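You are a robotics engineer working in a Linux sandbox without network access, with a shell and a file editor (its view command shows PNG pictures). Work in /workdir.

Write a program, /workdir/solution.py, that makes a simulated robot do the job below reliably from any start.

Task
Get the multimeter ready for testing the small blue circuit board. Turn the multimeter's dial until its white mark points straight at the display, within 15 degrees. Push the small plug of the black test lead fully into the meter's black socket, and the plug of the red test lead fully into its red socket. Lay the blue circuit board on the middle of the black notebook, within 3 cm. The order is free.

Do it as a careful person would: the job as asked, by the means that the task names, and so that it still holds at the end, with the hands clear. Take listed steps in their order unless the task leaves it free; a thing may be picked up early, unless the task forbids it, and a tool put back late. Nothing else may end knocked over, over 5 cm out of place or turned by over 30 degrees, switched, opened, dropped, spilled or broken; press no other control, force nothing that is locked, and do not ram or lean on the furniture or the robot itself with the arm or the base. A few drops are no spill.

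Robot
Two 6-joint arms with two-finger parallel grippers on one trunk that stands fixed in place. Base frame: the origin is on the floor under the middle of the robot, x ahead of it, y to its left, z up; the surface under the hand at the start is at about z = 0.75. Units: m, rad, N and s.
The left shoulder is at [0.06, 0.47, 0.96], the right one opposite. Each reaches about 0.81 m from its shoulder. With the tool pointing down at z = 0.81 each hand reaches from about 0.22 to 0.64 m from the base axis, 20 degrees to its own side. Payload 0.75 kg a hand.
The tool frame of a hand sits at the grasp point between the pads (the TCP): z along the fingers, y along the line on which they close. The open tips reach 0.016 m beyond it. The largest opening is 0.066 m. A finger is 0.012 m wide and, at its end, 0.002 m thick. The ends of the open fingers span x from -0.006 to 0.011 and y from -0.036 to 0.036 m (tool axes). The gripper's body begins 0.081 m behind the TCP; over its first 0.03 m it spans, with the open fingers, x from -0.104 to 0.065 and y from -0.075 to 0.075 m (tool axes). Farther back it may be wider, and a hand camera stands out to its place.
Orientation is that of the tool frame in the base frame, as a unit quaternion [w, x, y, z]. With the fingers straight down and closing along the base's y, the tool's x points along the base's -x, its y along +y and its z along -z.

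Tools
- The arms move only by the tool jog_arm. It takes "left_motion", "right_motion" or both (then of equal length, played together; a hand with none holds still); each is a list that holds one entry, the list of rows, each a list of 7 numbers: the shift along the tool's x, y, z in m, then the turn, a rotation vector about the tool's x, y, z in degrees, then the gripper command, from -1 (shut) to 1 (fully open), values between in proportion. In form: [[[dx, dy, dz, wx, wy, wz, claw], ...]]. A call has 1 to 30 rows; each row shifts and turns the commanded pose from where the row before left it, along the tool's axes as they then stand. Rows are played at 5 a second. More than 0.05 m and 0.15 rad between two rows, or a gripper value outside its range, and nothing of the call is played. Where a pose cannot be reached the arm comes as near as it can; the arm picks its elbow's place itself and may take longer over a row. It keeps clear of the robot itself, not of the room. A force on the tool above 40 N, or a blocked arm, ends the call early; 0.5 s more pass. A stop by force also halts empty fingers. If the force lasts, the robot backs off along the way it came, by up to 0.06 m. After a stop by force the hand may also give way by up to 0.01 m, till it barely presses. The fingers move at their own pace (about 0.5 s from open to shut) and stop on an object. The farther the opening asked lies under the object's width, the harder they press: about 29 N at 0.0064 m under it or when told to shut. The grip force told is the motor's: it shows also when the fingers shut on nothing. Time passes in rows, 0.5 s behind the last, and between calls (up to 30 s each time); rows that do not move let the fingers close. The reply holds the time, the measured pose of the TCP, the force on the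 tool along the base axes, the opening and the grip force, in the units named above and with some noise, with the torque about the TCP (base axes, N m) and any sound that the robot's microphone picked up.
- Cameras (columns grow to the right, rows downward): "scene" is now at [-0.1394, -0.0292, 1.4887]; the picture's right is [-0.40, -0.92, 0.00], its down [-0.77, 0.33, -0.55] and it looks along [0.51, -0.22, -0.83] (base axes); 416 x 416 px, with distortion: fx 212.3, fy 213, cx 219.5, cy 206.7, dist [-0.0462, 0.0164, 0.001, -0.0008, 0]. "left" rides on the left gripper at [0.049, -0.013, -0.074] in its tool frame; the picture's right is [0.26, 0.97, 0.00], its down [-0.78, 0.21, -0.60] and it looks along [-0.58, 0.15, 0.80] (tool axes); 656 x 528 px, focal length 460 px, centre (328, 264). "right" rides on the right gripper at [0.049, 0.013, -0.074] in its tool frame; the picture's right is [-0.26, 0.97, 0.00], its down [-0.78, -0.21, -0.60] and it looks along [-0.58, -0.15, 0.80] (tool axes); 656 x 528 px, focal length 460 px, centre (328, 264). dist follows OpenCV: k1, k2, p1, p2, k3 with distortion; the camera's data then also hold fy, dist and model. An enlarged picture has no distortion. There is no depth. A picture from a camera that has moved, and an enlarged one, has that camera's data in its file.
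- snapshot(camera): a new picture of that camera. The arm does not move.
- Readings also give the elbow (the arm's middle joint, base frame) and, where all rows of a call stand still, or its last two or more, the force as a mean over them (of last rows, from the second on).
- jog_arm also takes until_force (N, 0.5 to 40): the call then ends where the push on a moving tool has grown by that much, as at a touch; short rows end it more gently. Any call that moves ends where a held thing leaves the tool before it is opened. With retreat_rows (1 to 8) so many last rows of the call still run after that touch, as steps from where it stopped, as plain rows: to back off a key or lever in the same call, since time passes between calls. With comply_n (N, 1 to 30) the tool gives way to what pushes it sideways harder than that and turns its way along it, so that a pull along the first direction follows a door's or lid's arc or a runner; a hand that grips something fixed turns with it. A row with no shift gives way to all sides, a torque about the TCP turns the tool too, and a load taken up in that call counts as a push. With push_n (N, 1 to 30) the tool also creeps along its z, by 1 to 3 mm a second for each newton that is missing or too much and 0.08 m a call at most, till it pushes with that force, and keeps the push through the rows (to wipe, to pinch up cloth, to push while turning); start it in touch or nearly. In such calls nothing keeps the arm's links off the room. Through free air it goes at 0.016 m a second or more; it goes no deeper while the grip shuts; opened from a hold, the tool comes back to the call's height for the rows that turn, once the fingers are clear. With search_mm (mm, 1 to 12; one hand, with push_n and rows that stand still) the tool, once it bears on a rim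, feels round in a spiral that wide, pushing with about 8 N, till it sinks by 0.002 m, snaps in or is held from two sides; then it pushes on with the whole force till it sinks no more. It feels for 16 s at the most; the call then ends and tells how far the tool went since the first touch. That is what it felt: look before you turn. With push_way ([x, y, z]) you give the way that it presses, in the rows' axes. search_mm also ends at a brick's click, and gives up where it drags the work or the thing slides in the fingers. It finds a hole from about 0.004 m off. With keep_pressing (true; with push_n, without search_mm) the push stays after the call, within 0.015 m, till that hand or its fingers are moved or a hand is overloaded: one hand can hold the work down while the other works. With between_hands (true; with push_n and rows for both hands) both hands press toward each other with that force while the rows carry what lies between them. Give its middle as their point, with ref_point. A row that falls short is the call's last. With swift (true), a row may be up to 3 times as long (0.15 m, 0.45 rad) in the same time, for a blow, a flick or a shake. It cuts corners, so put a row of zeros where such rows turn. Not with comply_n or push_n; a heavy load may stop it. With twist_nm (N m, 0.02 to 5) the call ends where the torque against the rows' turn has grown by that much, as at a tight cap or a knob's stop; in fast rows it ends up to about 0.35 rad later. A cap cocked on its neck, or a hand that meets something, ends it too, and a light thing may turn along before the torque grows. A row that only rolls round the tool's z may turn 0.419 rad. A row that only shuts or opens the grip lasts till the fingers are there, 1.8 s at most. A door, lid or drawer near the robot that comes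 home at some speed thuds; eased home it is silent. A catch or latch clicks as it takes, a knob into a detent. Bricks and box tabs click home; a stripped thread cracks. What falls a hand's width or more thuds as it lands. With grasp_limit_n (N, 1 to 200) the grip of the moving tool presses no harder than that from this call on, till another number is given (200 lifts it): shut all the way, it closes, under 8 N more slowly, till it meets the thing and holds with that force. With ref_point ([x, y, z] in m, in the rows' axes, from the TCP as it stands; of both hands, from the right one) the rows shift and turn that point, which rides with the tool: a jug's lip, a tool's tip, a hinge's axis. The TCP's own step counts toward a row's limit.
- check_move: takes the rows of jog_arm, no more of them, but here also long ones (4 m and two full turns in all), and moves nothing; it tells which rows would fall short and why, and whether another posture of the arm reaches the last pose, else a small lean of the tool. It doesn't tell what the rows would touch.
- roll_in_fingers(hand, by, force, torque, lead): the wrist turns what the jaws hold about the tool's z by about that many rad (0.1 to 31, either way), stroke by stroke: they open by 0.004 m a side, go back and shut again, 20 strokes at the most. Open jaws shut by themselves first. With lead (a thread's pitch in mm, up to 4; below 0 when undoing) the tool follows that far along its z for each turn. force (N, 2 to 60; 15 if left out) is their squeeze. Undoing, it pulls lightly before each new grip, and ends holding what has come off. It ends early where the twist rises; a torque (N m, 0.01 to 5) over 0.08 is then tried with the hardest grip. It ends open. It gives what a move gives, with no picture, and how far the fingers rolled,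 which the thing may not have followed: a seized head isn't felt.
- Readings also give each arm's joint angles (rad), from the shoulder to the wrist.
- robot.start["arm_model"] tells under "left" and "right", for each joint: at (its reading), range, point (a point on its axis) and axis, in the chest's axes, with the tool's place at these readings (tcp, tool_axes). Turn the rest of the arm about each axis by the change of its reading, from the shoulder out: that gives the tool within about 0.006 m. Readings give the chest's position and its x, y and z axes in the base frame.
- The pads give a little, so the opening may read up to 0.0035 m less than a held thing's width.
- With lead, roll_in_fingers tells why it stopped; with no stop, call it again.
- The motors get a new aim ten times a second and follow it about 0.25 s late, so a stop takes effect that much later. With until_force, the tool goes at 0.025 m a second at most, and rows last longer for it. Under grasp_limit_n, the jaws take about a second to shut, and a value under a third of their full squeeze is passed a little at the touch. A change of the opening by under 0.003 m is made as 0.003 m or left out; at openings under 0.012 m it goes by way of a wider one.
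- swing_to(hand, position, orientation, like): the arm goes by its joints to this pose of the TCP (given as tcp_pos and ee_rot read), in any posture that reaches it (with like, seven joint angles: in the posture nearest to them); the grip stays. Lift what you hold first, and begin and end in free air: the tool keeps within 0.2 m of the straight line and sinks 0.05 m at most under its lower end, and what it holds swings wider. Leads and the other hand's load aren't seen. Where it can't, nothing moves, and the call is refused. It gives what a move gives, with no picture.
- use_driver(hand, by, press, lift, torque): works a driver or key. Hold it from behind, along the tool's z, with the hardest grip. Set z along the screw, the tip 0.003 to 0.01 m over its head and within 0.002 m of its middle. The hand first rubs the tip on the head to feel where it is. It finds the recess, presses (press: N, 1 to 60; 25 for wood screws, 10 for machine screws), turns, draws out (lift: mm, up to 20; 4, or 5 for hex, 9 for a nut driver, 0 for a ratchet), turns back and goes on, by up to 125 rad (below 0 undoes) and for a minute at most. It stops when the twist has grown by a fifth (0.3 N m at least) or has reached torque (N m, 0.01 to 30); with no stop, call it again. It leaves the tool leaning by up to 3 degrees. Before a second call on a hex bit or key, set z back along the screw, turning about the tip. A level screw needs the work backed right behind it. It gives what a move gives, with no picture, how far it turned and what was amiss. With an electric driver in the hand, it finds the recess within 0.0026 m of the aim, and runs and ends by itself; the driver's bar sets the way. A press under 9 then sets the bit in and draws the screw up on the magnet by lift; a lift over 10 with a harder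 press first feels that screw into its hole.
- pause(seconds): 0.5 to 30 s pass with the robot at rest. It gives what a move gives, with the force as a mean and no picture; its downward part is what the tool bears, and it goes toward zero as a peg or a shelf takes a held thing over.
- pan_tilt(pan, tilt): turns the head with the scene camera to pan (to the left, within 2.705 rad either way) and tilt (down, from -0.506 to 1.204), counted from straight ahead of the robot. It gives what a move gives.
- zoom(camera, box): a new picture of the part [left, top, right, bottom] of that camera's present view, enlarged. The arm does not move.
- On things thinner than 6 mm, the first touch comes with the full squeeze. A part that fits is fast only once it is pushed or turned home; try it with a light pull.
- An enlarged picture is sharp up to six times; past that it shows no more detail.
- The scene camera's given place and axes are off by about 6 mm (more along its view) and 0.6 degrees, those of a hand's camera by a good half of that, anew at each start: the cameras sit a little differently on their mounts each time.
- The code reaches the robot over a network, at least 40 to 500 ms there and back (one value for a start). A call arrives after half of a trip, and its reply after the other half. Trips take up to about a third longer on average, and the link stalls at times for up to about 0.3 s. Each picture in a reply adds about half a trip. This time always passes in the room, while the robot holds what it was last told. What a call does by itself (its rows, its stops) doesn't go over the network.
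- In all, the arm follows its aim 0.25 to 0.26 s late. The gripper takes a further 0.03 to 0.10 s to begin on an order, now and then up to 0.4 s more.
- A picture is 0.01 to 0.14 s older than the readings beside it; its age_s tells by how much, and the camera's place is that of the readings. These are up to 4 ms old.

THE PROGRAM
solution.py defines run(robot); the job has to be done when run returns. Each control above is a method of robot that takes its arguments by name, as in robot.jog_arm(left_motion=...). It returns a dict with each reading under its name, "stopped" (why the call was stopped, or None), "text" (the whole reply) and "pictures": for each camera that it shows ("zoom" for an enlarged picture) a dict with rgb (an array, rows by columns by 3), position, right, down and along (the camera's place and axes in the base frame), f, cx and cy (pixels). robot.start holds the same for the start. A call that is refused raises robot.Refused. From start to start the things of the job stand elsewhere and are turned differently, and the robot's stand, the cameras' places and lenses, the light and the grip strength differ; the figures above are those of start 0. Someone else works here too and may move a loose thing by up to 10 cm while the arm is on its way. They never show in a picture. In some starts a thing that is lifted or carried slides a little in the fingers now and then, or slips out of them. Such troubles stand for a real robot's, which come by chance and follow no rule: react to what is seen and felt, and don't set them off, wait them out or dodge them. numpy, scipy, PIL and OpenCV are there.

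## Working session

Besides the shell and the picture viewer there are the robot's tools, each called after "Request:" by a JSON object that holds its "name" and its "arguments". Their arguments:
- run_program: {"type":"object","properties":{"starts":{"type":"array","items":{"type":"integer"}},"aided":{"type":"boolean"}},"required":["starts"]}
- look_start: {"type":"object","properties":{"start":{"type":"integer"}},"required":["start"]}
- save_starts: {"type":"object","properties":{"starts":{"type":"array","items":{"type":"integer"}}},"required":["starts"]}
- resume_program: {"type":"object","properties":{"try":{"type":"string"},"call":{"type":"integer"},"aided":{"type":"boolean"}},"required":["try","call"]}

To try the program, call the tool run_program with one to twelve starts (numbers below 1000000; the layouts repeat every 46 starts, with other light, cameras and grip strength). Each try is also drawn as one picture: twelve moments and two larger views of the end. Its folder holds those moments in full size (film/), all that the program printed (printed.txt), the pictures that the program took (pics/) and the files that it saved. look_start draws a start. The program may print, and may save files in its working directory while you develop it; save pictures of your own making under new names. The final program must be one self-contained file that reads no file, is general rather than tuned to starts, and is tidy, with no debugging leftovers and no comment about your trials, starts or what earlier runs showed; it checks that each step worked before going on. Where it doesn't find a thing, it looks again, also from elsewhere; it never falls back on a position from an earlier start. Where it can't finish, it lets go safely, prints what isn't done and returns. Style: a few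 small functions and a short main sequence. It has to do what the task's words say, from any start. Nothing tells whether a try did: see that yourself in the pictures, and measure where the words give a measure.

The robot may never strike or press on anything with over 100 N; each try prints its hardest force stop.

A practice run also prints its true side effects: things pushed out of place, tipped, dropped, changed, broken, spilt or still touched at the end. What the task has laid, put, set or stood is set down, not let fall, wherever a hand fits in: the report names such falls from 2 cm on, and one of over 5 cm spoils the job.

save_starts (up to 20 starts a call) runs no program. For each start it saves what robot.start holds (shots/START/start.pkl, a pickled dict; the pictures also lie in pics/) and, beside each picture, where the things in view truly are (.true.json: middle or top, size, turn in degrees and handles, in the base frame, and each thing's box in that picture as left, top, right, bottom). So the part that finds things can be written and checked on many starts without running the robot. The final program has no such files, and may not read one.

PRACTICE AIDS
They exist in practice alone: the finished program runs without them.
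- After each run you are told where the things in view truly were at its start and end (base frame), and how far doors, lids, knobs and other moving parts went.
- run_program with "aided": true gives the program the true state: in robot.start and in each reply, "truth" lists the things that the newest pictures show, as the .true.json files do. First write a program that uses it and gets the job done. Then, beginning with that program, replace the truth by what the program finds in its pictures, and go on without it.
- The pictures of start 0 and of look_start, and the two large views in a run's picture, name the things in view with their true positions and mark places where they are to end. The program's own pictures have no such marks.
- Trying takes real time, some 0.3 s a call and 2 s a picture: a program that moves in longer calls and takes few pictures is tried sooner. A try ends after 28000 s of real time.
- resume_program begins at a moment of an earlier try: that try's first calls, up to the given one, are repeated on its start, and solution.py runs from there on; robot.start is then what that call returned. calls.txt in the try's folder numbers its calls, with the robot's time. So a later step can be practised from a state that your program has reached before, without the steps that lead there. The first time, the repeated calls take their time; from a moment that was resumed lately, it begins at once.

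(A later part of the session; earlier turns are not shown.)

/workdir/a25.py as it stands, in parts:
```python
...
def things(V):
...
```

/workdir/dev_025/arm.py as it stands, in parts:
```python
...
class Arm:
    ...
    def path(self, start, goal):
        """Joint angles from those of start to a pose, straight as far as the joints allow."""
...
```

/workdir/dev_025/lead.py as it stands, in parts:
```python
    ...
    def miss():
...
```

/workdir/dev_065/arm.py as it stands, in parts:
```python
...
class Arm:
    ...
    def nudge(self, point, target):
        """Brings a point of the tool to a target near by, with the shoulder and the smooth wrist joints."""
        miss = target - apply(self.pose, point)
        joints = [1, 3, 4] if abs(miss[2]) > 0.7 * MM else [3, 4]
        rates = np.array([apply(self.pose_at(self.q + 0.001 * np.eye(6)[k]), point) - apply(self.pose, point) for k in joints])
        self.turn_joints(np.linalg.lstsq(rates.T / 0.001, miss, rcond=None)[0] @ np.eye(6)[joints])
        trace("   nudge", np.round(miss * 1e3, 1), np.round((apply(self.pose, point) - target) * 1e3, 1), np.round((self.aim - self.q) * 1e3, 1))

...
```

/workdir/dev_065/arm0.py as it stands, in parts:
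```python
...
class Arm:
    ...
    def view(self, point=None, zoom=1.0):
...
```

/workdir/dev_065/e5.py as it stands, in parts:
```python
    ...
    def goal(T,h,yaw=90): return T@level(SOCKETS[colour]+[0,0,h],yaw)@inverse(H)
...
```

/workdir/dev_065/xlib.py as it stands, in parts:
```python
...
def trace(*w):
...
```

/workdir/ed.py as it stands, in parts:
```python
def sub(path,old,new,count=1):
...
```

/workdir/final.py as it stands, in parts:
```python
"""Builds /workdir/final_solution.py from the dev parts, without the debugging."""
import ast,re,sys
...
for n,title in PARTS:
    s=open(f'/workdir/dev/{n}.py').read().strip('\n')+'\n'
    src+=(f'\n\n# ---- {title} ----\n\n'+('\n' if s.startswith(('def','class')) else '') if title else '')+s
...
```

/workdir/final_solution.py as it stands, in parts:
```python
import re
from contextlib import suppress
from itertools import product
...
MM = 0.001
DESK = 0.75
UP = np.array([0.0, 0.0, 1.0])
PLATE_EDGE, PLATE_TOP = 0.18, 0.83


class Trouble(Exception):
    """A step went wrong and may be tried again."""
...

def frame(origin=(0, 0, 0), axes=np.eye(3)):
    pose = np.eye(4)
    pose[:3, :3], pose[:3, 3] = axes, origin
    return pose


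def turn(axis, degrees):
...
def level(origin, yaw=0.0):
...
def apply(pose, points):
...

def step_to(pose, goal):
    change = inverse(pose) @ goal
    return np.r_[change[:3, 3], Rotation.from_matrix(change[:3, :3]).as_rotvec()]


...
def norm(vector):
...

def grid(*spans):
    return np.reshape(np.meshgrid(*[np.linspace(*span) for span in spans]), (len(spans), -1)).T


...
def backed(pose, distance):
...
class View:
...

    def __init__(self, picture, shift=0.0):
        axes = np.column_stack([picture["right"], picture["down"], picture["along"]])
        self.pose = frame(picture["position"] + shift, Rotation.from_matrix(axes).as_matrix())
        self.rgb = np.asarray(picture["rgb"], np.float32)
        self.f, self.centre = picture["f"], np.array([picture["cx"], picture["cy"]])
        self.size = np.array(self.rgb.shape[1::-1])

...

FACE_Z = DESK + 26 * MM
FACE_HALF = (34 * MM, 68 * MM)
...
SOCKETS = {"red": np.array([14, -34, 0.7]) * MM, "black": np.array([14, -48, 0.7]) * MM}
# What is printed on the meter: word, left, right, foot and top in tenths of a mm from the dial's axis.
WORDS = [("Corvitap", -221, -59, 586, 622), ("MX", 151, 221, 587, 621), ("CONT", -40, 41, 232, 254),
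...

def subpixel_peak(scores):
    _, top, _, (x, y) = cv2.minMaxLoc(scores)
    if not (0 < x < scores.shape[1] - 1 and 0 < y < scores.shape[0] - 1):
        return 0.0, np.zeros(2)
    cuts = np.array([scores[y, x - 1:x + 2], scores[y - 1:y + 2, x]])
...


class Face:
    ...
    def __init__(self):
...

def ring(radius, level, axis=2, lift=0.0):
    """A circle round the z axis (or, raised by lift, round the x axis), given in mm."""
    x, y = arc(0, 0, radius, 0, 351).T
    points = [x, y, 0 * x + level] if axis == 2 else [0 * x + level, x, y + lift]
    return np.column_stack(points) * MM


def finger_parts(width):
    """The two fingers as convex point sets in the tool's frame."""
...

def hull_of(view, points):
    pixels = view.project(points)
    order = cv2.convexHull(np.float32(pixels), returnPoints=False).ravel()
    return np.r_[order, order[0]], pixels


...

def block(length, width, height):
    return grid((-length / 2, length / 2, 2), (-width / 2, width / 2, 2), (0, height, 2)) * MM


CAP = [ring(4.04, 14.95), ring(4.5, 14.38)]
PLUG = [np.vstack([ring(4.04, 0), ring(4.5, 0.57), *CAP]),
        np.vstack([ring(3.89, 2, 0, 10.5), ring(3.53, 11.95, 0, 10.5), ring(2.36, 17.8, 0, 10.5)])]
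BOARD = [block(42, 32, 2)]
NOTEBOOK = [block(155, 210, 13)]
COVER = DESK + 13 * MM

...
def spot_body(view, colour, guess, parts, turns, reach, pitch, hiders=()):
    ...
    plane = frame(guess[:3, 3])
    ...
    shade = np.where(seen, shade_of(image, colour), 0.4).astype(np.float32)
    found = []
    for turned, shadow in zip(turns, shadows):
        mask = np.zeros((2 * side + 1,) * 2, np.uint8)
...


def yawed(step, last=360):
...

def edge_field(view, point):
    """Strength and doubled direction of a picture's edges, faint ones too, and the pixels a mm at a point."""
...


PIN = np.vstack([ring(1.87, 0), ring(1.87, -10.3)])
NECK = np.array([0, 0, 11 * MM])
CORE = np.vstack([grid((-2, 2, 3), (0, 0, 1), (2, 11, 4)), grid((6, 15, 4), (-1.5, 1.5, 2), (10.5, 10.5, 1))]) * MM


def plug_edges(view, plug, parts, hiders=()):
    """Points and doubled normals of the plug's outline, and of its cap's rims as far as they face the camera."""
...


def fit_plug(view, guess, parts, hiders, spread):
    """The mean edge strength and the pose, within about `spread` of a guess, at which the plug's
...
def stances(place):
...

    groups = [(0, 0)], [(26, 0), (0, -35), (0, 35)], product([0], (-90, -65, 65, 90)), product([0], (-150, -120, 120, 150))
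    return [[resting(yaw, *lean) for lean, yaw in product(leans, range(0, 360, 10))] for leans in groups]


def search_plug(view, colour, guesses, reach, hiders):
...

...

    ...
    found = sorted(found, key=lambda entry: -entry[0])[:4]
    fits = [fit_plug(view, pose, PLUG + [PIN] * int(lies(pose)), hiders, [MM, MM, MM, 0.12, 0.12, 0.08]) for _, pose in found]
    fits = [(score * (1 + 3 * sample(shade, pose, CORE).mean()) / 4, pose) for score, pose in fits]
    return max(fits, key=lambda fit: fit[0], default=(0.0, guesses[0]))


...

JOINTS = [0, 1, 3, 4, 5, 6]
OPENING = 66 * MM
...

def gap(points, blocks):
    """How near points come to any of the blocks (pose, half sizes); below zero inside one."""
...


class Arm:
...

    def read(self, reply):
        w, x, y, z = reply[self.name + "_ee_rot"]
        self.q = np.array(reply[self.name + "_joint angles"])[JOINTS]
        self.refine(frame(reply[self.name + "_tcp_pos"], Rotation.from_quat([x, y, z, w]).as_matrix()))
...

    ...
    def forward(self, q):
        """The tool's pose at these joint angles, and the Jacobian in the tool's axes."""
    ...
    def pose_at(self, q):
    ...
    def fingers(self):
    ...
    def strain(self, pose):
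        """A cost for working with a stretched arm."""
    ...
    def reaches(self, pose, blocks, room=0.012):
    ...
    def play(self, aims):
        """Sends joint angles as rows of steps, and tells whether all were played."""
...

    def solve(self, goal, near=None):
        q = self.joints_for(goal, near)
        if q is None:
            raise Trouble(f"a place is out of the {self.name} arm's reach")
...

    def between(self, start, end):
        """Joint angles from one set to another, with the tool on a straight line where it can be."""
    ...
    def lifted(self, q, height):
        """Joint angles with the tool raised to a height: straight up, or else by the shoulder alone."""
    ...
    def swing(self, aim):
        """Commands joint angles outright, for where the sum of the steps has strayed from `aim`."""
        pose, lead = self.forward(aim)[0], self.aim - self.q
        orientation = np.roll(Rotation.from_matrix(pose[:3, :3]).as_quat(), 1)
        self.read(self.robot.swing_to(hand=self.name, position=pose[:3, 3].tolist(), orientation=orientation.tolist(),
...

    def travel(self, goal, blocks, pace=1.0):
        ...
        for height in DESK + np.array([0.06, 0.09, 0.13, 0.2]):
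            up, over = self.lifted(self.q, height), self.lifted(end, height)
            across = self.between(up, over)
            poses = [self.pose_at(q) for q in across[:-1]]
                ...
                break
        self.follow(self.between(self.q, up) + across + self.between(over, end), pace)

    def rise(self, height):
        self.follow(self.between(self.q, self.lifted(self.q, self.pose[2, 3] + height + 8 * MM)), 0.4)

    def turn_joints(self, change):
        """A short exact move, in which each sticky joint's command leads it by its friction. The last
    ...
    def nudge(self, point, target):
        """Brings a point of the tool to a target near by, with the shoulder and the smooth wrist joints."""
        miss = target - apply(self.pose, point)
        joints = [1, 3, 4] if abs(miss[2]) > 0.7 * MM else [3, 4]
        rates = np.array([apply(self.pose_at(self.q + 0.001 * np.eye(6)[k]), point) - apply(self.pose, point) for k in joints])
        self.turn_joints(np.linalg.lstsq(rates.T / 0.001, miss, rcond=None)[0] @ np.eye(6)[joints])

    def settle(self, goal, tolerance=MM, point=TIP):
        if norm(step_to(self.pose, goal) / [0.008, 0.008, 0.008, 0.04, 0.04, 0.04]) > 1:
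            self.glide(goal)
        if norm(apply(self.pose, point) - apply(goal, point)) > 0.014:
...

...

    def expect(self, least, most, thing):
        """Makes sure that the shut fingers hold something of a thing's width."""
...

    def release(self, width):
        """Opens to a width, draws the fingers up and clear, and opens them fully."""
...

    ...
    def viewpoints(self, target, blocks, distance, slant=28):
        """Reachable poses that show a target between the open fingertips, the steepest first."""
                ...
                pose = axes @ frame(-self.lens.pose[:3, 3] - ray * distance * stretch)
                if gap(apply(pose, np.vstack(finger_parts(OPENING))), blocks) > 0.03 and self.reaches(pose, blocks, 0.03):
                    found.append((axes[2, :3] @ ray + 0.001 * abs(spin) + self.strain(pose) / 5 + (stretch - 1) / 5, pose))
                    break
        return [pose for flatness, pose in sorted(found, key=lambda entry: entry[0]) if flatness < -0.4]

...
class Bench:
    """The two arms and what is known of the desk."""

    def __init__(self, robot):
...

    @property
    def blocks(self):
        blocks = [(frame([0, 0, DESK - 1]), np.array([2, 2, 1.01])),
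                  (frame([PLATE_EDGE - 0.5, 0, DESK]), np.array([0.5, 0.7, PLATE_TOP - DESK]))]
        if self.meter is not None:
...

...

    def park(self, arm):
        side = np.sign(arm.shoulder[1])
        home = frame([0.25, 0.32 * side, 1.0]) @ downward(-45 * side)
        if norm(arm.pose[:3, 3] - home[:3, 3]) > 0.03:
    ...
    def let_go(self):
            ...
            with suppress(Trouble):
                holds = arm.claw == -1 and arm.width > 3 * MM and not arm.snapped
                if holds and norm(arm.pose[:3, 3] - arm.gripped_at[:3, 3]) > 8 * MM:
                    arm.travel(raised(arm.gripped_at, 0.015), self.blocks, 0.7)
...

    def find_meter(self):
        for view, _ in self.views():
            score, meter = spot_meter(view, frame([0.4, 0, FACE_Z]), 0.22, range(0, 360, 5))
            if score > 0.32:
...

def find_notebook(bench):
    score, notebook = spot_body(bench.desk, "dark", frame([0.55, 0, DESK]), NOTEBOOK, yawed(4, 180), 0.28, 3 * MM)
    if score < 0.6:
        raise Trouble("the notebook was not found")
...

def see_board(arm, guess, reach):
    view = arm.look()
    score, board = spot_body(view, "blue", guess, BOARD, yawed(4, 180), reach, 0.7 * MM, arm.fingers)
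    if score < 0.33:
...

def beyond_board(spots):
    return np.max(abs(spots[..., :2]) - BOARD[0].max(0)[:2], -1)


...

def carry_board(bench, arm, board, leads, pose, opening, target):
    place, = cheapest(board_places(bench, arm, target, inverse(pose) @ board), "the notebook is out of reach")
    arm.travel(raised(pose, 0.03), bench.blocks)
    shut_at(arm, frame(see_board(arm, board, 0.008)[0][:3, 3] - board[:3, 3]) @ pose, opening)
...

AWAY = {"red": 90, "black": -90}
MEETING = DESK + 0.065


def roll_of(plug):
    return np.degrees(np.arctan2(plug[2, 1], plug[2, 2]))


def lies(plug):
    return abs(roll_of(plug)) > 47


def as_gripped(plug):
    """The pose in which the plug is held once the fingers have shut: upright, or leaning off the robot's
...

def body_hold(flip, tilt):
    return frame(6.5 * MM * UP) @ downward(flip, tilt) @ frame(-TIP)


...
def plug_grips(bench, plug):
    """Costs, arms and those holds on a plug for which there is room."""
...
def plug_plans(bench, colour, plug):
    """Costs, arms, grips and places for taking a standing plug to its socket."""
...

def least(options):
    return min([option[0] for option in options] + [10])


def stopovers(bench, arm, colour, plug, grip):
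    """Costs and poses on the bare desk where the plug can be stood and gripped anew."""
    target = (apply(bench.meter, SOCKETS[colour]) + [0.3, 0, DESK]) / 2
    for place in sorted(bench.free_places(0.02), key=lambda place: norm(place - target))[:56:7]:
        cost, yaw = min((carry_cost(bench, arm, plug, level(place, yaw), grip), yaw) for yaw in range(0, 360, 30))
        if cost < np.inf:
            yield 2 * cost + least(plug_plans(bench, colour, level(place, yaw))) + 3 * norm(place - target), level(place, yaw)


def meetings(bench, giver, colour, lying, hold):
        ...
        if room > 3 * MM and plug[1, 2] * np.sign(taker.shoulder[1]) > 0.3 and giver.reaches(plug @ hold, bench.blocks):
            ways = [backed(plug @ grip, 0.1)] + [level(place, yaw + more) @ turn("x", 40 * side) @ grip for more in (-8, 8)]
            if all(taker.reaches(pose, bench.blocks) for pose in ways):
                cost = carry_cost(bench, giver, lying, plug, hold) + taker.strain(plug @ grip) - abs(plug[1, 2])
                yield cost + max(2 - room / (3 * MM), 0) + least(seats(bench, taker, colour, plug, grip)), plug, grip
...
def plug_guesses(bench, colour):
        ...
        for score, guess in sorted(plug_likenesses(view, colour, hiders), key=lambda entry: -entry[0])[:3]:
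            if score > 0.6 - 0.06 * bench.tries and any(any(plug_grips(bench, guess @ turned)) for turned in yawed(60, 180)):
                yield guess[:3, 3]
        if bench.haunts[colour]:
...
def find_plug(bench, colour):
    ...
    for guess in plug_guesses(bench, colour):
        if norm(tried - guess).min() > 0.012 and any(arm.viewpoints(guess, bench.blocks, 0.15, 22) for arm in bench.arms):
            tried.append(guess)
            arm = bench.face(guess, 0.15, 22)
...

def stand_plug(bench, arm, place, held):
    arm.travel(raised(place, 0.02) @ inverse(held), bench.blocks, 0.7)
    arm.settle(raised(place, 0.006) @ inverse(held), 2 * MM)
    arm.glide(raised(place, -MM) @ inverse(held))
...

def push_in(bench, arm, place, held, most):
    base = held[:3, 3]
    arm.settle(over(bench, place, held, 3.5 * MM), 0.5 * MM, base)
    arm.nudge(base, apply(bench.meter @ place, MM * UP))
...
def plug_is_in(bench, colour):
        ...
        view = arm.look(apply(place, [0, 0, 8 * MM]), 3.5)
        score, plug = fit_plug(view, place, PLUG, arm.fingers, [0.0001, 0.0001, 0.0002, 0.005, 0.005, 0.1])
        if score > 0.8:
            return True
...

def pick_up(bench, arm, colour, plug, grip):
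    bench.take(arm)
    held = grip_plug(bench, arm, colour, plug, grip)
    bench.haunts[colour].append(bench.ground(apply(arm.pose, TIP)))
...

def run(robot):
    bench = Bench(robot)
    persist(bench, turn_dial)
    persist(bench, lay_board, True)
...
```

```bash
cd /workdir && cat > /tmp/ed6.py <<'EOF'
import sys; sys.path.insert(0,'/workdir')
from ed import *
G,M,S,P,H,A,B,D,O,L,N=[f'dev/{n}.py' for n in 'geo meter shape plug held arm bench dial board lead main'.split()]
sub(G,'import re\n','''"""Gets the multimeter ready: turns its dial to the display, plugs in both test leads, and lays the blue
circuit board on the notebook. The main sequence is `run`, at the end.

Each step looks first, does the next thing that is needed, and is repeated till it sees its work done.
Things are found with the head's camera and measured with a hand's camera. Poses are 4 x 4 matrices in
the base frame; lengths are in m, joint angles in rad and other angles in degrees.
"""
import re
''')
sub(G,'PLATE_EDGE, PLATE_TOP = 0.18, 0.83\n','PLATE_EDGE, PLATE_TOP = 0.18, 0.83  # x and z of the front edge of the robot\'s own plate\n')
sub(G,'def frame(origin','''def least(options):
    """The cost of the cheapest of such tuples, or a high one where there is none."""
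    return min([option[0] for option in options] + [10])


# ---- Geometry ----


def frame(origin''')
between(L,'def least(options):','def stopovers(','')
sub(G,'def __init__(self, picture, shift=0.0):','def __init__(self, picture):')
sub(G,'picture["position"] + shift,','picture["position"],')
sub(G,'def step_to(pose, goal):\n','def step_to(pose, goal):\n    """The step by which a pose is nudged to a goal."""\n')
sub(G,'def grid(*spans):\n','def grid(*spans):\n    """The points of a grid, from first, last and count along each axis."""\n')
between(M,'FACE_Z =','# What is printed','''# The meter's frame lies in its face, on the dial's axis, with y toward the display.
FACE_Z = DESK + 26 * MM
FACE_HALF = (34 * MM, 68 * MM)
FACE_PITCH = 0.25 * MM
BAR_TOP = 11 * MM
STEADY = (0.003, 0.003, 0.001, 0.007, 0.007, 0.02)  # how far its pose may change from one look to the next
SOCKETS = {"red": np.array([14, -34, 0.7]) * MM, "black": np.array([14, -48, 0.7]) * MM}
''')
sub(M,'def subpixel_peak(scores):\n','def subpixel_peak(scores):\n    """The best score, and where it lies from the middle."""\n')
sub(S,'def ring(radius, level, axis=2, lift=0.0):','def ring(radius, along, axis=2, lift=0.0):')
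sub(S,'points = [x, y, 0 * x + level] if axis == 2 else [0 * x + level, x, y + lift]','points = [x, y, 0 * x + along] if axis == 2 else [0 * x + along, x, y + lift]')
sub(S,'def hull_of(view, points):\n','def hull_of(view, points):\n    """The order of the points round their outline in a view, and their pixels."""\n')
s=open(P).read();s=s.replace('def block(length','def cuboid(length').replace('[block(42','[cuboid(42').replace('[block(155','[cuboid(155');open(P,'w').write(s)
sub(P,'CAP = [ring','# Bodies are lists of convex parts. A plug\'s frame lies under its body, with x along its sleeve and lead.\nCAP = [ring')
between(H,'PIN = ','def plug_edges(','')
sub(P,'BOARD = [','''PIN = np.vstack([ring(1.87, 0), ring(1.87, -10.3)])
NECK = np.array([0, 0, 11 * MM])  # where the sleeve meets the body
CORE = np.vstack([grid((-2, 2, 3), (0, 0, 1), (2, 11, 4)), grid((6, 15, 4), (-1.5, 1.5, 2), (10.5, 10.5, 1))]) * MM
BOARD = [''')
sub(P,'COVER = DESK + 13 * MM','COVER = DESK + 13 * MM  # the top of the notebook')
sub(H,'''    groups = [(0, 0)], [(26, 0), (0, -35), (0, 35)], product([0], (-90, -65, 65, 90)), product([0], (-150, -120, 120, 150))
''','''    groups = ([(0, 0)], [(26, 0), (0, -35), (0, 35)],
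              product([0], (-90, -65, 65, 90)), product([0], (-150, -120, 120, 150)))
''')
sub(H,'''    fits = [fit_plug(view, pose, PLUG + [PIN] * int(lies(pose)), hiders, [MM, MM, MM, 0.12, 0.12, 0.08]) for _, pose in found]
''','''    fits = [fit_plug(view, pose, PLUG + [PIN] * int(lies(pose)), hiders, [MM, MM, MM, 0.12, 0.12, 0.08])
            for _, pose in found]
''')
between(L,'def roll_of(plug):','def as_gripped(','')
sub(H,'def edge_field(','''def roll_of(plug):
    return np.degrees(np.arctan2(plug[2, 1], plug[2, 2]))


def lies(plug):
    return abs(roll_of(plug)) > 47


def edge_field(''')
between(A,'JOINTS =','def gap(','''JOINTS = [0, 1, 3, 4, 5, 6]  # the readings that belong to the six joints
OPENING = 66 * MM
REACH = 0.59  # from the shoulder to the wrist
TIP = np.array([2.8, 0.0, 16.0]) * MM  # the middle of the shut fingertips, in the tool's frame
WRIST = np.array([0.0, 0.0, -0.2])
WIGGLE = np.array([0, 0, 0, 0, 0, 0.025])
# For each joint: how far its command leads it at rest, how much farther when it moves, and N m per rad.
SAG = np.array([0, -11, 2, 0, -4, -5]) * 0.001
FRICTION = np.array([2, 19.5, 4.5, 0, 0, 0]) * 0.001
STIFFNESS = np.array([43, 265, 227, 10, 37, 10.4])
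HAND = np.vstack([grid((-0.104, 0.065, 9), (-0.075, 0.075, 8), (-0.081, -0.16, 3)),  # the gripper's body
                  grid((0.03, 0.07, 3), (-0.03, 0.03, 3), (-0.058, 0, 1))])  # its camera


''')
sub(A,'    def read(self, reply):\n','    def read(self, reply):\n        """Takes this arm\'s readings from a reply."""\n')
sub(A,'    def solve(self, goal, near=None):\n','    def solve(self, goal, near=None):\n        """Joint readings for a pose that has to be within reach."""\n')
sub(A,'    def settle(self, goal, tolerance=MM, point=TIP):\n','    def settle(self, goal, tolerance=MM, point=TIP):\n        """Goes to a pose near by, and corrects till a point of the tool is where it should be."""\n')
sub(A,'    def rise(self, height):\n','    def rise(self, height):\n        """Goes slowly up, by at least this much."""\n')
sub(A,'''        pose, lead = self.forward(aim)[0], self.aim - self.q
''','''        pose = self.forward(aim)[0]
        lead = self.aim - self.q  # dbg
''')
sub(A,'''            up, over = self.lifted(self.q, height), self.lifted(end, height)
            across = self.between(up, over)''','''            up, above = self.lifted(self.q, height), self.lifted(end, height)
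            across = self.between(up, above)''')
sub(A,'across + self.between(over, end), pace)','across + self.between(above, end), pace)')
sub(A,'''        miss = target - apply(self.pose, point)
        joints = [1, 3, 4] if abs(miss[2]) > 0.7 * MM else [3, 4]
        rates = np.array([apply(self.pose_at(self.q + 0.001 * np.eye(6)[k]), point) - apply(self.pose, point) for k in joints])
        self.turn_joints(np.linalg.lstsq(rates.T / 0.001, miss, rcond=None)[0] @ np.eye(6)[joints])
''','''        now = apply(self.pose, point)
        joints = np.eye(6)[[1, 3, 4] if abs(target[2] - now[2]) > 0.7 * MM else [3, 4]]
        rates = np.array([apply(self.pose_at(self.q + 0.001 * joint), point) - now for joint in joints]) / 0.001
        self.turn_joints(np.linalg.lstsq(rates.T, target - now, rcond=None)[0] @ joints)
''')
sub(A,'trace("   nudge", np.round(miss * 1e3, 1)','trace("   nudge", np.round((target - now) * 1e3, 1)')
between(A,'    def expect(self','    def release(','''    def expect(self, thinnest, thickest, thing):
        """Makes sure that the shut fingers hold something of a thing's width."""
        if not thinnest < self.width < thickest:
            self.play([self.aim] * 5)
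        if not thinnest < self.width < thickest:
            raise Trouble(f"{thing} is not in the fingers")

''')
sub(A,'''                if gap(apply(pose, np.vstack(finger_parts(OPENING))), blocks) > 0.03 and self.reaches(pose, blocks, 0.03):
                    found.append((axes[2, :3] @ ray + 0.001 * abs(spin) + self.strain(pose) / 5 + (stretch - 1) / 5, pose))
''','''                if gap(apply(pose, fingers), blocks) > 0.03 and self.reaches(pose, blocks, 0.03):
                    found.append((axes[2, :3] @ ray + 0.001 * abs(spin) + (self.strain(pose) + stretch - 1) / 5, pose))
''')
sub(A,'''        found = []
        for lean, spin''','''        fingers, found = np.vstack(finger_parts(OPENING)), []
        for lean, spin''')
sub(B,'''    def blocks(self):
''','''    def blocks(self):
        """What to keep clear of: desk, plate, meter, its dial, the plugs in it, and tall things."""
''')
sub(B,'''    def park(self, arm):
''','''    def park(self, arm):
        """Takes an arm up and aside, out of the other's way and of the head's view."""
''')
sub(B,'''    def find_meter(self):
''','''    def find_meter(self):
        """Looks for the multimeter anew, from one place after another."""
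''')
sub(B,'''                holds = arm.claw == -1 and arm.width > 3 * MM and not arm.snapped
                if holds and''','''                laden = arm.claw == -1 and arm.width > 3 * MM and not arm.snapped
                if laden and''')
sub(B,'''    """The two arms and what is known of the desk."""
''','''    """The two arms and what is known of the desk: `seated` holds the places of the plugs that are in, in the
    meter's frame, `haunts` where each plug has been, and `tries` how often the present step has been tried."""
''')
sub(O,'def find_notebook(bench):\n','def find_notebook(bench):\n    """The notebook\'s pose in the last view of the desk."""\n')
sub(O,'def see_board(arm, guess, reach):\n','def see_board(arm, guess, reach):\n    """The board\'s pose within reach of a guess, and the hand\'s picture that shows it."""\n')
sub(O,'def beyond_board(spots):\n','def beyond_board(spots):\n    """How far points in the board\'s frame lie outside its edge."""\n')
sub(O,'opening, target):\n    place,','opening, target):\n    """Grips the board at a pose and sets it down at the target."""\n    place,')
sub(L,'''AWAY = {"red": 90, "black": -90}
MEETING = DESK + 0.065
''','''AWAY = {"red": 90, "black": -90}  # the heading on the meter that leads away from the other socket
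MEETING = DESK + 0.065  # the height at which one hand passes a plug to the other
''')
sub(L,'def stand_plug(bench, arm, place, held):\n','def stand_plug(bench, arm, place, held):\n    """Sets the held plug down at a place and lets go."""\n')
sub(L,'def push_in(bench, arm, place, held, most):\n','def push_in(bench, arm, place, held, most):\n    """Lowers the lined-up plug onto its socket and pushes it with up to so many N."""\n')
sub(L,'def pick_up(bench, arm, colour, plug, grip):\n','def pick_up(bench, arm, colour, plug, grip):\n    """Grips the plug and lifts it; gives its pose in the fingers."""\n')
sub(L,'def body_hold(flip, tilt):\n','def body_hold(flip, tilt):\n    """The tool\'s pose in a plug\'s frame with the fingertips on its body."""\n')
sub(L,'''            yield 2 * cost + least(plug_plans(bench, colour, level(place, yaw))) + 3 * norm(place - target), level(place, yaw)
''','''            stood = level(place, yaw)
            yield 2 * cost + least(plug_plans(bench, colour, stood)) + 3 * norm(place - target), stood
''')
sub(L,'''            ways = [backed(plug @ grip, 0.1)] + [level(place, yaw + more) @ turn("x", 40 * side) @ grip for more in (-8, 8)]
            if all(taker.reaches(pose, bench.blocks) for pose in ways):
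''','''            ways = [level(place, yaw + more) @ turn("x", 40 * side) @ grip for more in (-8, 8)]
            if all(taker.reaches(pose, bench.blocks) for pose in [backed(plug @ grip, 0.1), *ways]):
''')
sub(L,'''            if score > 0.6 - 0.06 * bench.tries and any(any(plug_grips(bench, guess @ turned)) for turned in yawed(60, 180)):
''','''            grips = (grip for turned in yawed(60, 180) for grip in plug_grips(bench, guess @ turned))
            if score > 0.6 - 0.06 * bench.tries and any(grips):
''')
sub(L,'''        if norm(tried - guess).min() > 0.012 and any(arm.viewpoints(guess, bench.blocks, 0.15, 22) for arm in bench.arms):
''','''        new = norm(tried - guess).min() > 0.012
        if new and any(arm.viewpoints(guess, bench.blocks, 0.15, 22) for arm in bench.arms):
''')
sub(L,'''        score, plug = fit_plug(view, place, PLUG, arm.fingers, [0.0001, 0.0001, 0.0002, 0.005, 0.005, 0.1])
''','''        score, _ = fit_plug(view, place, PLUG, arm.fingers, [0.0001, 0.0001, 0.0002, 0.005, 0.005, 0.1])
        plug = _  # dbg
''')
sub(N,'def run(robot):\n','def run(robot):\n    """Dial, board and plugs; then looks all four over again, as a later step may have undone an earlier one."""\n')
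EOF
cp -r dev dev_070 && python3 /tmp/ed6.py && python3 final.py && ./mk.sh xlib.py main.py && sed -n '/^# ---- The job/,$p' final_solution.py
```

```text
unused top set()
unused attrs set()
long meter_sketch 28
long fit_outline 24
long search_plug 27
long turn_dial 24
long hand_over 23
long take 24
no doc ['__init__', '__init__', '__init__', '__init__']
1767 lines 163 functions
# ---- The job ----


def attempt(bench, step, *details):
    """The result of a step. After trouble of any kind there is none: the hands let go safely."""
    try:
        if bench.in_doubt:
            bench.find_meter()
        return step(bench, *details)
    except Exception as trouble:
        print(f"Trouble: {trouble}.")
        bench.let_go()
        return None


def persist(bench, step, *details):
    """Repeats a step till it sees its work done, and tells whether it did."""
    for bench.tries in range(8):
        if attempt(bench, step, *details):
            return True
    return False


def run(robot):
    """Dial, board and plugs; then looks all four over again, as a later step may have undone an earlier one."""
    bench = Bench(robot)
    persist(bench, turn_dial)
    persist(bench, lay_board, True)
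    colours = sorted(SOCKETS, key=lambda colour: attempt(bench, precedence, colour) or 1)
    steps = {f"the {colour} plug": (plug_in, colour) for colour in colours}
    steps |= {"the blue board": (lay_board,), "the dial": (turn_dial,)}
    for _ in range(2):
        grips = [arm.gripped_at for arm in bench.arms]
        left = [name for name, step in steps.items() if not persist(bench, *step)]
        if all(arm.gripped_at is grip for arm, grip in zip(bench.arms, grips)):
            break
    for arm in bench.arms:
        with suppress(Trouble):
            bench.park(arm)
    print("Not done: " + ", ".join(left) + "." if left else "All done.")
```

Request:
{"name": "run_program", "arguments": {"starts": [103,95,96,98,104,108,109,110], "aided": true}}

```text
start 103: the program ran to its end; ended at 420 s after 217 calls; force stops 0; side effects: none; picture: runs/072_start103/film.png
truly, at the start (base frame, m): range dial middle [0.352, 0.102, 0.78], turned to 45.0 degrees (shut 0.0, open 270.0); multimeter middle [0.348, 0.103, 0.763], turned 76.0 degrees; salvaged circuit board middle [0.346, -0.042, 0.754], turned -86.0 degrees; notebook middle [0.563, -0.056, 0.756], turned 89.0 degrees; spare circuit board middle [0.37, -0.19, 0.754], turned -90.0 degrees; test probe middle [0.292, -0.21, 0.755], turned -89.0 degrees; test probe middle [0.35, 0.24, 0.756], turned -90.0 degrees; test lead middle [0.324, 0.301, 0.753]; small battery middle [0.479, 0.188, 0.759], turned -78.0 degrees; small battery middle [0.461, 0.246, 0.759], turned -87.0 degrees; glass fuse middle [0.492, -0.253, 0.757], turned -98.0 degrees; test lead middle [0.193, 0.001, 0.712]; case screw middle [0.502, 0.107, 0.756], turned 50.0 degrees; small battery middle [0.495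, 0.245, 0.759], turned -91.0 degrees; ruler middle [0.426, -0.31, 0.751], turned -90.0 degrees; case screw middle [0.516, 0.097, 0.756], turned -50.0 degrees
truly, at the end (base frame, m): range dial middle [0.351, 0.103, 0.78], turned to 135.0 degrees (shut 0.0, open 270.0); test lead plug middle [0.406, 0.106, 0.784], turned -166.0 degrees; multimeter middle [0.347, 0.104, 0.763], turned 75.0 degrees; test lead plug middle [0.384, 0.113, 0.784], turned -59.0 degrees; salvaged circuit board middle [0.559, -0.052, 0.767], turned -142.0 degrees; notebook middle [0.563, -0.056, 0.756], turned 89.0 degrees; steel parts dish middle [0.3, -0.43, 0.771], turned -90.0 degrees; test lead middle [0.355, 0.265, 0.756]; test probe middle [0.352, 0.24, 0.755], turned -89.0 degrees; test probe middle [0.292, -0.21, 0.755], turned -89.0 degrees; ruler middle [0.426, -0.31, 0.751], turned -90.0 degrees; spare circuit board middle [0.37, -0.19, 0.754], turned -90.0 degrees; small battery middle [0.461, 0.246, 0.759], turned -87.0 degrees; computer power button middle [0.455, 0.547, 1.121], slid to -0.0 (shut 0.0, open 0.002); power resistor middle [0.486, -0.358, 0.758], turned -84.0 degrees; small battery middle [0.495, 0.245, 0.759], turned -91.0 degrees
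truly, parts that move: range dial turns from 0 (shut) to 270 (open) degrees: 45 at the start, 44.3 to 135 on the way, 135 at the end; computer power button slides from 0 (shut) to 2 (open) mm: -0 at the start, -0 to -0 on the way, -0 at the end
All done.
PLAN red 0.22 left flip 0 tilt 12 swing -45
PUSH left 0.057 6 True
PLAN black 1.16 left flip 0 tilt 2 swing 0
PUSH left 0.094 18 True
PUSH left 0.093 18 True

start 95: the program ran to its end; ended at 415 s after 198 calls; force stops 0; side effects: none; picture: runs/072_start95/film.png
truly, at the start (base frame, m): range dial middle [0.28, -0.019, 0.78], turned to 45.0 degrees (shut 0.0, open 270.0); test lead plug middle [0.408, -0.117, 0.758], turned 94.0 degrees; multimeter middle [0.276, -0.019, 0.763], turned 95.0 degrees; salvaged circuit board middle [0.39, -0.036, 0.754], turned -16.0 degrees; notebook middle [0.56, -0.13, 0.756], turned -90.0 degrees; test lead middle [0.285, -0.018, 0.758]; spare circuit board middle [0.37, -0.24, 0.754], turned -90.0 degrees; test probe middle [0.292, -0.26, 0.755], turned -89.0 degrees; test probe middle [0.348, 0.19, 0.755], turned -90.0 degrees; small battery middle [0.479, 0.138, 0.759], turned -78.0 degrees; case screw middle [0.502, 0.057, 0.756], turned 50.0 degrees; small battery middle [0.461, 0.196, 0.759], turned -87.0 degrees; test lead middle [0.285, 0.225, 0.753]; case screw middle [0.516, 0.047, 0.756], turned -50.0 degrees; glass fuse middle [0.492, -0.303, 0.757], turned -98.0 degrees; case screw middle [0.529, 0.056, 0.756], turned 5.0 degrees
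truly, at the end (base frame, m): range dial middle [0.277, -0.018, 0.78], turned to 135.0 degrees (shut 0.0, open 270.0); test lead plug middle [0.329, 0.001, 0.784], turned -175.0 degrees; multimeter middle [0.273, -0.018, 0.763], turned 95.0 degrees; test lead plug middle [0.305, 0.003, 0.784], turned -41.0 degrees; salvaged circuit board middle [0.554, -0.134, 0.767], turned -55.0 degrees; notebook middle [0.56, -0.13, 0.756], turned -90.0 degrees; test probe middle [0.292, -0.26, 0.755], turned -89.0 degrees; test lead middle [0.299, 0.203, 0.755]; spare circuit board middle [0.37, -0.24, 0.754], turned -90.0 degrees; steel parts dish middle [0.3, -0.48, 0.771], turned -90.0 degrees; test probe middle [0.348, 0.19, 0.755], turned -90.0 degrees; ruler middle [0.426, -0.36, 0.751], turned -90.0 degrees; glass fuse middle [0.492, -0.303, 0.757], turned -98.0 degrees; power resistor middle [0.486, -0.408, 0.758], turned -84.0 degrees; small battery middle [0.461, 0.196, 0.759], turned -87.0 degrees; blown fuse middle [0.532, -0.304, 0.757], turned -88.0 degrees
truly, parts that move: range dial turns from 0 (shut) to 270 (open) degrees: 45 at the start, 45 to 135 on the way, 135 at the end
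All done.
PLAN red 0.32 left flip 180 tilt 12 swing -45
PUSH left 0.093 10 True
PLAN black 0.86 right flip 0 tilt 12 swing 0
PUSH right 0.072 14 True

start 96: the program ran to its end; ended at 499 s after 249 calls; force stops 0; side effects: none; picture: runs/072_start96/film.png
truly, at the start (base frame, m): range dial middle [0.293, 0.041, 0.78], turned to 45.0 degrees (shut 0.0, open 270.0); test lead plug middle [0.408, -0.195, 0.757], turned 59.0 degrees; multimeter middle [0.297, 0.042, 0.763], turned -83.0 degrees; test lead plug middle [0.445, 0.1, 0.757], turned -105.0 degrees; salvaged circuit board middle [0.281, -0.157, 0.754], turned 53.0 degrees; notebook middle [0.609, -0.122, 0.756], turned 10.0 degrees; test probe middle [0.342, -0.26, 0.755], turned -90.0 degrees; test lead middle [0.322, -0.042, 0.752]; spare circuit board middle [0.42, -0.24, 0.754], turned -90.0 degrees; test probe middle [0.402, 0.19, 0.755], turned -90.0 degrees; test lead middle [0.416, 0.233, 0.757]; small battery middle [0.529, 0.138, 0.759], turned -78.0 degrees; small battery middle [0.511, 0.196, 0.759], turned -87.0 degrees; ruler middle [0.476, -0.36, 0.751], turned -90.0 degrees; case screw middle [0.552, 0.057, 0.756], turned 50.0 degrees; glass fuse middle [0.542, -0.303, 0.757], turned -98.0 degrees
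truly, at the end (base frame, m): range dial middle [0.292, 0.043, 0.78], turned to 135.0 degrees (shut 0.0, open 270.0); test lead plug middle [0.245, 0.031, 0.784], turned -91.0 degrees; multimeter middle [0.296, 0.043, 0.763], turned -86.0 degrees; test lead plug middle [0.264, 0.029, 0.784], turned -153.0 degrees; salvaged circuit board middle [0.633, -0.134, 0.767], turned -59.0 degrees; notebook middle [0.632, -0.142, 0.756], turned 10.0 degrees; test probe middle [0.341, -0.256, 0.755], turned -84.0 degrees; test lead middle [0.323, 0.163, 0.765]; steel parts dish middle [0.35, -0.48, 0.771], turned -90.0 degrees; test probe middle [0.402, 0.19, 0.755], turned -90.0 degrees; spare circuit board middle [0.42, -0.24, 0.754], turned -90.0 degrees; ruler middle [0.476, -0.36, 0.751], turned -90.0 degrees; small battery middle [0.511, 0.196, 0.759], turned -87.0 degrees; glass fuse middle [0.542, -0.303, 0.757], turned -98.0 degrees; power resistor middle [0.536, -0.408, 0.758], turned -84.0 degrees; test lead middle [0.295, 0.007, 0.756]
truly, parts that move: range dial turns from 0 (shut) to 270 (open) degrees: 45 at the start, 44.9 to 135 on the way, 135 at the end
Trouble: the right arm was stopped: stopped in row 22 (right hand): the held thing left the tool; the commanded pose is now the measured one.
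All done.
STOP right [ 0.7  0.3 -0.5] 0.105 stopped in row 22 (right h
PLAN red 0.22 left flip 180 tilt 12 swing 15
PUSH left 0.102 10 True
PLAN black 1.45 right flip 180 tilt 2 swing 0
PUSH right 0.045 22 True
PUSH right 0.077 18 True

start 98: the program ran to its end; ended at 459 s after 207 calls; force stops 0; side effects: none; picture: runs/072_start98/film.png
truly, at the start (base frame, m): range dial middle [0.306, 0.128, 0.78], turned to 45.0 degrees (shut 0.0, open 270.0); multimeter middle [0.308, 0.132, 0.763], turned -29.0 degrees; salvaged circuit board middle [0.364, -0.047, 0.754], turned 32.0 degrees; notebook middle [0.52, 0.014, 0.756], turned -92.0 degrees; test probe middle [0.352, 0.29, 0.755], turned -90.0 degrees; test lead middle [0.344, 0.351, 0.754]; small battery middle [0.461, 0.296, 0.759], turned -87.0 degrees; small battery middle [0.479, 0.238, 0.759], turned -78.0 degrees; test probe middle [0.291, -0.16, 0.756], turned -90.0 degrees; small battery middle [0.495, 0.295, 0.759], turned -91.0 degrees; spare circuit board middle [0.37, -0.14, 0.754], turned -90.0 degrees; battery tray middle [0.51, 0.27, 0.758], turned -88.0 degrees; small battery middle [0.524, 0.239, 0.759], turned -98.0 degrees; case screw middle [0.502, 0.157, 0.756], turned 50.0 degrees; small battery middle [0.529, 0.295, 0.759], turned -95.0 degrees; case screw middle [0.516, 0.147, 0.756], turned -50.0 degrees
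truly, at the end (base frame, m): range dial middle [0.303, 0.114, 0.78], turned to 135.0 degrees (shut 0.0, open 270.0); test lead plug middle [0.291, 0.06, 0.784], turned 76.0 degrees; multimeter middle [0.304, 0.118, 0.763], turned -28.0 degrees; test lead plug middle [0.3, 0.083, 0.784], turned -102.0 degrees; salvaged circuit board middle [0.511, 0.014, 0.767], turned 46.0 degrees; notebook middle [0.52, 0.014, 0.756], turned -92.0 degrees; steel parts dish middle [0.3, -0.38, 0.771], turned -90.0 degrees; test lead middle [0.334, 0.327, 0.758]; test probe middle [0.352, 0.29, 0.755], turned -90.0 degrees; test probe middle [0.292, -0.16, 0.755], turned -87.0 degrees; ruler middle [0.426, -0.26, 0.751], turned -90.0 degrees; spare circuit board middle [0.37, -0.14, 0.754], turned -90.0 degrees; small battery middle [0.479, 0.238, 0.759], turned -78.0 degrees; power resistor middle [0.486, -0.308, 0.758], turned -84.0 degrees; small battery middle [0.495, 0.295, 0.759], turned -91.0 degrees; battery tray middle [0.51, 0.27, 0.758], turned -88.0 degrees
truly, parts that move: range dial turns from 0 (shut) to 270 (open) degrees: 45 at the start, 43.9 to 135 on the way, 135 at the end
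All done.
PLAN black 0.48 right flip 180 tilt 22 swing 15
PUSH right 0.067 30 True
PLAN red 0.21 left flip 180 tilt 12 swing 15
PUSH left 0.161 10 True

start 104: the program ran to its end; ended at 381 s after 200 calls; force stops 0; side effects: none; picture: runs/072_start104/film.png
truly, at the start (base frame, m): range dial middle [0.442, -0.011, 0.78], turned to 45.0 degrees (shut 0.0, open 270.0); test lead plug middle [0.391, -0.122, 0.757], turned 53.0 degrees; multimeter middle [0.442, -0.007, 0.763], turned -1.0 degrees; salvaged circuit board middle [0.435, -0.119, 0.754], turned 0.0 degrees; notebook middle [0.64, -0.118, 0.756], turned 94.0 degrees; test lead middle [0.351, 0.17, 0.752]; test probe middle [0.402, 0.19, 0.755], turned -90.0 degrees; test lead middle [0.323, -0.005, 0.753]; small battery middle [0.511, 0.196, 0.759], turned -87.0 degrees; small battery middle [0.529, 0.138, 0.759], turned -78.0 degrees; small battery middle [0.545, 0.195, 0.759], turned -91.0 degrees; case screw middle [0.552, 0.057, 0.756], turned 50.0 degrees; battery tray middle [0.56, 0.17, 0.758], turned -88.0 degrees; test probe middle [0.342, -0.26, 0.755], turned -90.0 degrees; small battery middle [0.574, 0.139, 0.759], turned -98.0 degrees; case screw middle [0.566, 0.047, 0.756], turned -50.0 degrees
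truly, at the end (base frame, m): range dial middle [0.439, -0.014, 0.78], turned to 135.0 degrees (shut 0.0, open 270.0); test lead plug middle [0.448, -0.067, 0.784], turned 59.0 degrees; multimeter middle [0.439, -0.01, 0.763], turned -2.0 degrees; test lead plug middle [0.449, -0.043, 0.784], turned -61.0 degrees; salvaged circuit board middle [0.643, -0.116, 0.767], turned 29.0 degrees; notebook middle [0.639, -0.119, 0.756], turned 94.0 degrees; test probe middle [0.342, -0.26, 0.755], turned -90.0 degrees; steel parts dish middle [0.35, -0.48, 0.771], turned -90.0 degrees; spare circuit board middle [0.42, -0.24, 0.754], turned -90.0 degrees; test lead middle [0.367, 0.165, 0.756]; test probe middle [0.402, 0.19, 0.755], turned -90.0 degrees; ruler middle [0.476, -0.36, 0.751], turned -90.0 degrees; small battery middle [0.511, 0.196, 0.759], turned -87.0 degrees; glass fuse middle [0.542, -0.303, 0.757], turned -98.0 degrees; small battery middle [0.545, 0.195, 0.759], turned -91.0 degrees; test lead middle [0.336, -0.001, 0.754]
truly, parts that move: range dial turns from 0 (shut) to 270 (open) degrees: 45 at the start, 44.4 to 136.1 on the way, 135 at the end
All done.
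PLAN black 0.42 right flip 180 tilt 12 swing -30
PUSH right 0.06 18 True
PLAN red 1.58 left flip 180 tilt 32 swing 30
PUSH left 0.054 10 True

start 108: the program ran to its end; ended at 1559 s after 663 calls; force stops 0; side effects: none; picture: runs/072_start108/film.png
truly, at the start (base frame, m): range dial middle [0.456, 0.066, 0.78], turned to 45.0 degrees (shut 0.0, open 270.0); multimeter middle [0.457, 0.07, 0.763], turned -21.0 degrees; test lead plug middle [0.36, 0.056, 0.757], turned 179.0 degrees; salvaged circuit board middle [0.448, -0.077, 0.754], turned 137.0 degrees; notebook middle [0.632, -0.077, 0.756], turned -1.0 degrees; test probe middle [0.391, -0.21, 0.756], turned -90.0 degrees; spare circuit board middle [0.47, -0.19, 0.754], turned -90.0 degrees; test lead middle [0.413, 0.198, 0.759]; ruler middle [0.526, -0.31, 0.751], turned -90.0 degrees; steel parts dish middle [0.4, -0.43, 0.771], turned -90.0 degrees; test probe middle [0.452, 0.24, 0.755], turned -90.0 degrees; glass fuse middle [0.592, -0.253, 0.757], turned -98.0 degrees; test lead middle [0.272, -0.046, 0.681]; power resistor middle [0.586, -0.358, 0.758], turned -84.0 degrees; blown fuse middle [0.632, -0.254, 0.757], turned -88.0 degrees; small battery middle [0.579, 0.188, 0.759], turned -78.0 degrees
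truly, at the end (base frame, m): range dial middle [0.442, 0.086, 0.78], turned to 135.0 degrees (shut 0.0, open 270.0); test lead plug middle [0.432, 0.032, 0.784], turned 53.0 degrees; multimeter middle [0.444, 0.09, 0.763], turned -24.0 degrees; test lead plug middle [0.359, 0.089, 0.756], turned 149.0 degrees; salvaged circuit board middle [0.624, -0.08, 0.767], turned 124.0 degrees; notebook middle [0.632, -0.077, 0.756], turned -1.0 degrees; steel parts dish middle [0.4, -0.43, 0.771], turned -90.0 degrees; test lead middle [0.397, 0.209, 0.755]; test probe middle [0.392, -0.21, 0.755], turned -89.0 degrees; test probe middle [0.452, 0.24, 0.755], turned -90.0 degrees; spare circuit board middle [0.47, -0.19, 0.754], turned -90.0 degrees; ruler middle [0.526, -0.31, 0.751], turned -90.0 degrees; small battery middle [0.561, 0.246, 0.759], turned -87.0 degrees; test lead middle [0.294, -0.032, 0.712]; glass fuse middle [0.592, -0.253, 0.757], turned -98.0 degrees; small battery middle [0.595, 0.245, 0.759], turned -91.0 degrees
truly, parts that move: range dial turns from 0 (shut) to 270 (open) degrees: 45 at the start, 43.9 to 136.8 on the way, 135 at the end
Trouble: the plug is not in the fingers.
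Trouble: there is no room for a plug.
Trouble: the right arm was stopped: stopped in row 1 (right hand): the held thing left the tool; the commanded pose is now the measured one.
Trouble: the plug is not in the fingers.
Trouble: the plug is not in the fingers.
Trouble: the plug is not in the fingers.
Trouble: the plug is not in the fingers.
Trouble: the plug is not in the fingers.
Trouble: the plug is not in the fingers.
Trouble: the plug is not in the fingers.
Trouble: the plug is not in the fingers.
Trouble: the plug is not in the fingers.
Trouble: the plug is not in the fingers.
Trouble: the plug is not in the fingers.
Not done: the red plug.
PLAN red 0.94 left flip 180 tilt 22 swing 45
PUSH left 0.074 26 True
STOPOVER
PLAN red 0.79 left flip 180 tilt 12 swing 60
STOPOVER
PUSH right 0.067 22 True
STOP right [-0.4  1.1  0.1] 0.067 stopped in row 1 (right ha
PLAN red 0.6 left flip 180 tilt 12 swing 30
STOPOVER
PLAN black 0.96 right flip 180 tilt 32 swing -15
PUSH right 0.062 26 True

start 109: the program ran to its end; ended at 663 s after 261 calls; force stops 0; side effects: none; picture: runs/072_start109/film.png
truly, at the start (base frame, m): range dial middle [0.376, -0.046, 0.78], turned to 45.0 degrees (shut 0.0, open 270.0); multimeter middle [0.377, -0.042, 0.763], turned -12.0 degrees; salvaged circuit board middle [0.385, -0.175, 0.754], turned -126.0 degrees; notebook middle [0.603, -0.114, 0.756], turned 174.0 degrees; test lead middle [0.242, 0.12, 0.748]; test probe middle [0.348, 0.19, 0.755], turned -91.0 degrees; small battery middle [0.479, 0.138, 0.759], turned -78.0 degrees; case screw middle [0.502, 0.057, 0.756], turned 50.0 degrees; case screw middle [0.516, 0.047, 0.756], turned -50.0 degrees; small battery middle [0.461, 0.196, 0.759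], turned -87.0 degrees; screw tray middle [0.525, 0.05, 0.756], turned -94.0 degrees; case screw middle [0.529, 0.056, 0.756], turned 5.0 degrees; small battery middle [0.524, 0.139, 0.759], turned -98.0 degrees; small battery middle [0.495, 0.195, 0.759], turned -91.0 degrees; case screw middle [0.543, 0.044, 0.756], turned -10.0 degrees; battery tray middle [0.51, 0.17, 0.758], turned -88.0 degrees
truly, at the end (base frame, m): range dial middle [0.374, -0.049, 0.78], turned to 135.0 degrees (shut 0.0, open 270.0); test lead plug middle [0.376, -0.103, 0.784], turned 61.0 degrees; multimeter middle [0.375, -0.045, 0.763], turned -12.0 degrees; test lead plug middle [0.376, -0.082, 0.784], turned -33.0 degrees; salvaged circuit board middle [0.592, -0.116, 0.767], turned -147.0 degrees; notebook middle [0.603, -0.114, 0.756], turned 174.0 degrees; test probe middle [0.3, -0.268, 0.755], turned -128.0 degrees; spare circuit board middle [0.37, -0.24, 0.754], turned -90.0 degrees; steel parts dish middle [0.3, -0.48, 0.771], turned -90.0 degrees; test probe middle [0.348, 0.19, 0.755], turned -91.0 degrees; ruler middle [0.426, -0.36, 0.751], turned -90.0 degrees; glass fuse middle [0.492, -0.303, 0.757], turned -98.0 degrees; test lead middle [0.226, -0.104, 0.741]; power resistor middle [0.486, -0.408, 0.758], turned -84.0 degrees; small battery middle [0.461, 0.196, 0.759], turned -87.0 degrees; test lead middle [0.283, 0.078, 0.755]
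truly, parts that move: range dial turns from 0 (shut) to 270 (open) degrees: 45 at the start, 44.6 to 135.3 on the way, 135 at the end
Trouble: the plug is not in the fingers.
All done.
PLAN red 1.4 right flip 0 tilt 32 swing 60
STOP right [-7.  -4.9  1.2] 0.075 stopped in row 2 (right ha
PUSH right 0.075 6 False
PUSH right 0.083 10 True
PLAN black 0.31 right flip 0 tilt 22 swing None
STOPOVER
PLAN black 0.23 right flip 180 tilt 12 swing -15
PUSH right 0.146 10 True

start 110: the program ran to its end; ended at 399 s after 196 calls; force stops 0; side effects: none; picture: runs/072_start110/film.png
truly, at the start (base frame, m): range dial middle [0.363, 0.082, 0.78], turned to 45.0 degrees (shut 0.0, open 270.0); multimeter middle [0.361, 0.085, 0.763], turned 33.0 degrees; salvaged circuit board middle [0.377, -0.037, 0.754], turned -62.0 degrees; notebook middle [0.579, -0.075, 0.756], turned 91.0 degrees; test probe middle [0.291, -0.16, 0.756], turned -90.0 degrees; spare circuit board middle [0.37, -0.14, 0.754], turned -90.0 degrees; ruler middle [0.426, -0.26, 0.751], turned -90.0 degrees; glass fuse middle [0.492, -0.203, 0.757], turned -98.0 degrees; test lead middle [0.327, 0.288, 0.758]; blown fuse middle [0.532, -0.204, 0.757], turned -88.0 degrees; test probe middle [0.352, 0.29, 0.755], turned -90.0 degrees; power resistor middle [0.486, -0.308, 0.758], turned -84.0 degrees; steel parts dish middle [0.3, -0.38, 0.771], turned -90.0 degrees; small battery middle [0.479, 0.238, 0.759], turned -78.0 degrees; case screw middle [0.502, 0.157, 0.756], turned 50.0 degrees; parts tray middle [0.535, -0.27, 0.758], turned -92.0 degrees
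truly, at the end (base frame, m): range dial middle [0.365, 0.084, 0.78], turned to 135.0 degrees (shut 0.0, open 270.0); test lead plug middle [0.403, 0.047, 0.784], turned 78.0 degrees; multimeter middle [0.362, 0.087, 0.763], turned 35.0 degrees; test lead plug middle [0.393, 0.069, 0.784], turned -59.0 degrees; salvaged circuit board middle [0.575, -0.072, 0.767], turned -49.0 degrees; notebook middle [0.579, -0.075, 0.756], turned 91.0 degrees; steel parts dish middle [0.3, -0.38, 0.771], turned -90.0 degrees; test lead middle [0.338, 0.282, 0.76]; test probe middle [0.352, 0.29, 0.755], turned -90.0 degrees; test probe middle [0.292, -0.16, 0.756], turned -90.0 degrees; ruler middle [0.426, -0.26, 0.751], turned -90.0 degrees; spare circuit board middle [0.37, -0.14, 0.754], turned -90.0 degrees; power resistor middle [0.486, -0.308, 0.758], turned -84.0 degrees; small battery middle [0.479, 0.238, 0.759], turned -78.0 degrees; small battery middle [0.495, 0.295, 0.759], turned -91.0 degrees; battery tray middle [0.51, 0.27, 0.758], turned -88.0 degrees
truly, parts that move: range dial turns from 0 (shut) to 270 (open) degrees: 45 at the start, 44.4 to 135 on the way, 135 at the end
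All done.
PLAN black 0.92 left flip 0 tilt 12 swing -45
PUSH left 0.08 6 True
PLAN red 0.2 left flip 180 tilt 12 swing 0
PUSH left 0.107 18 True
```

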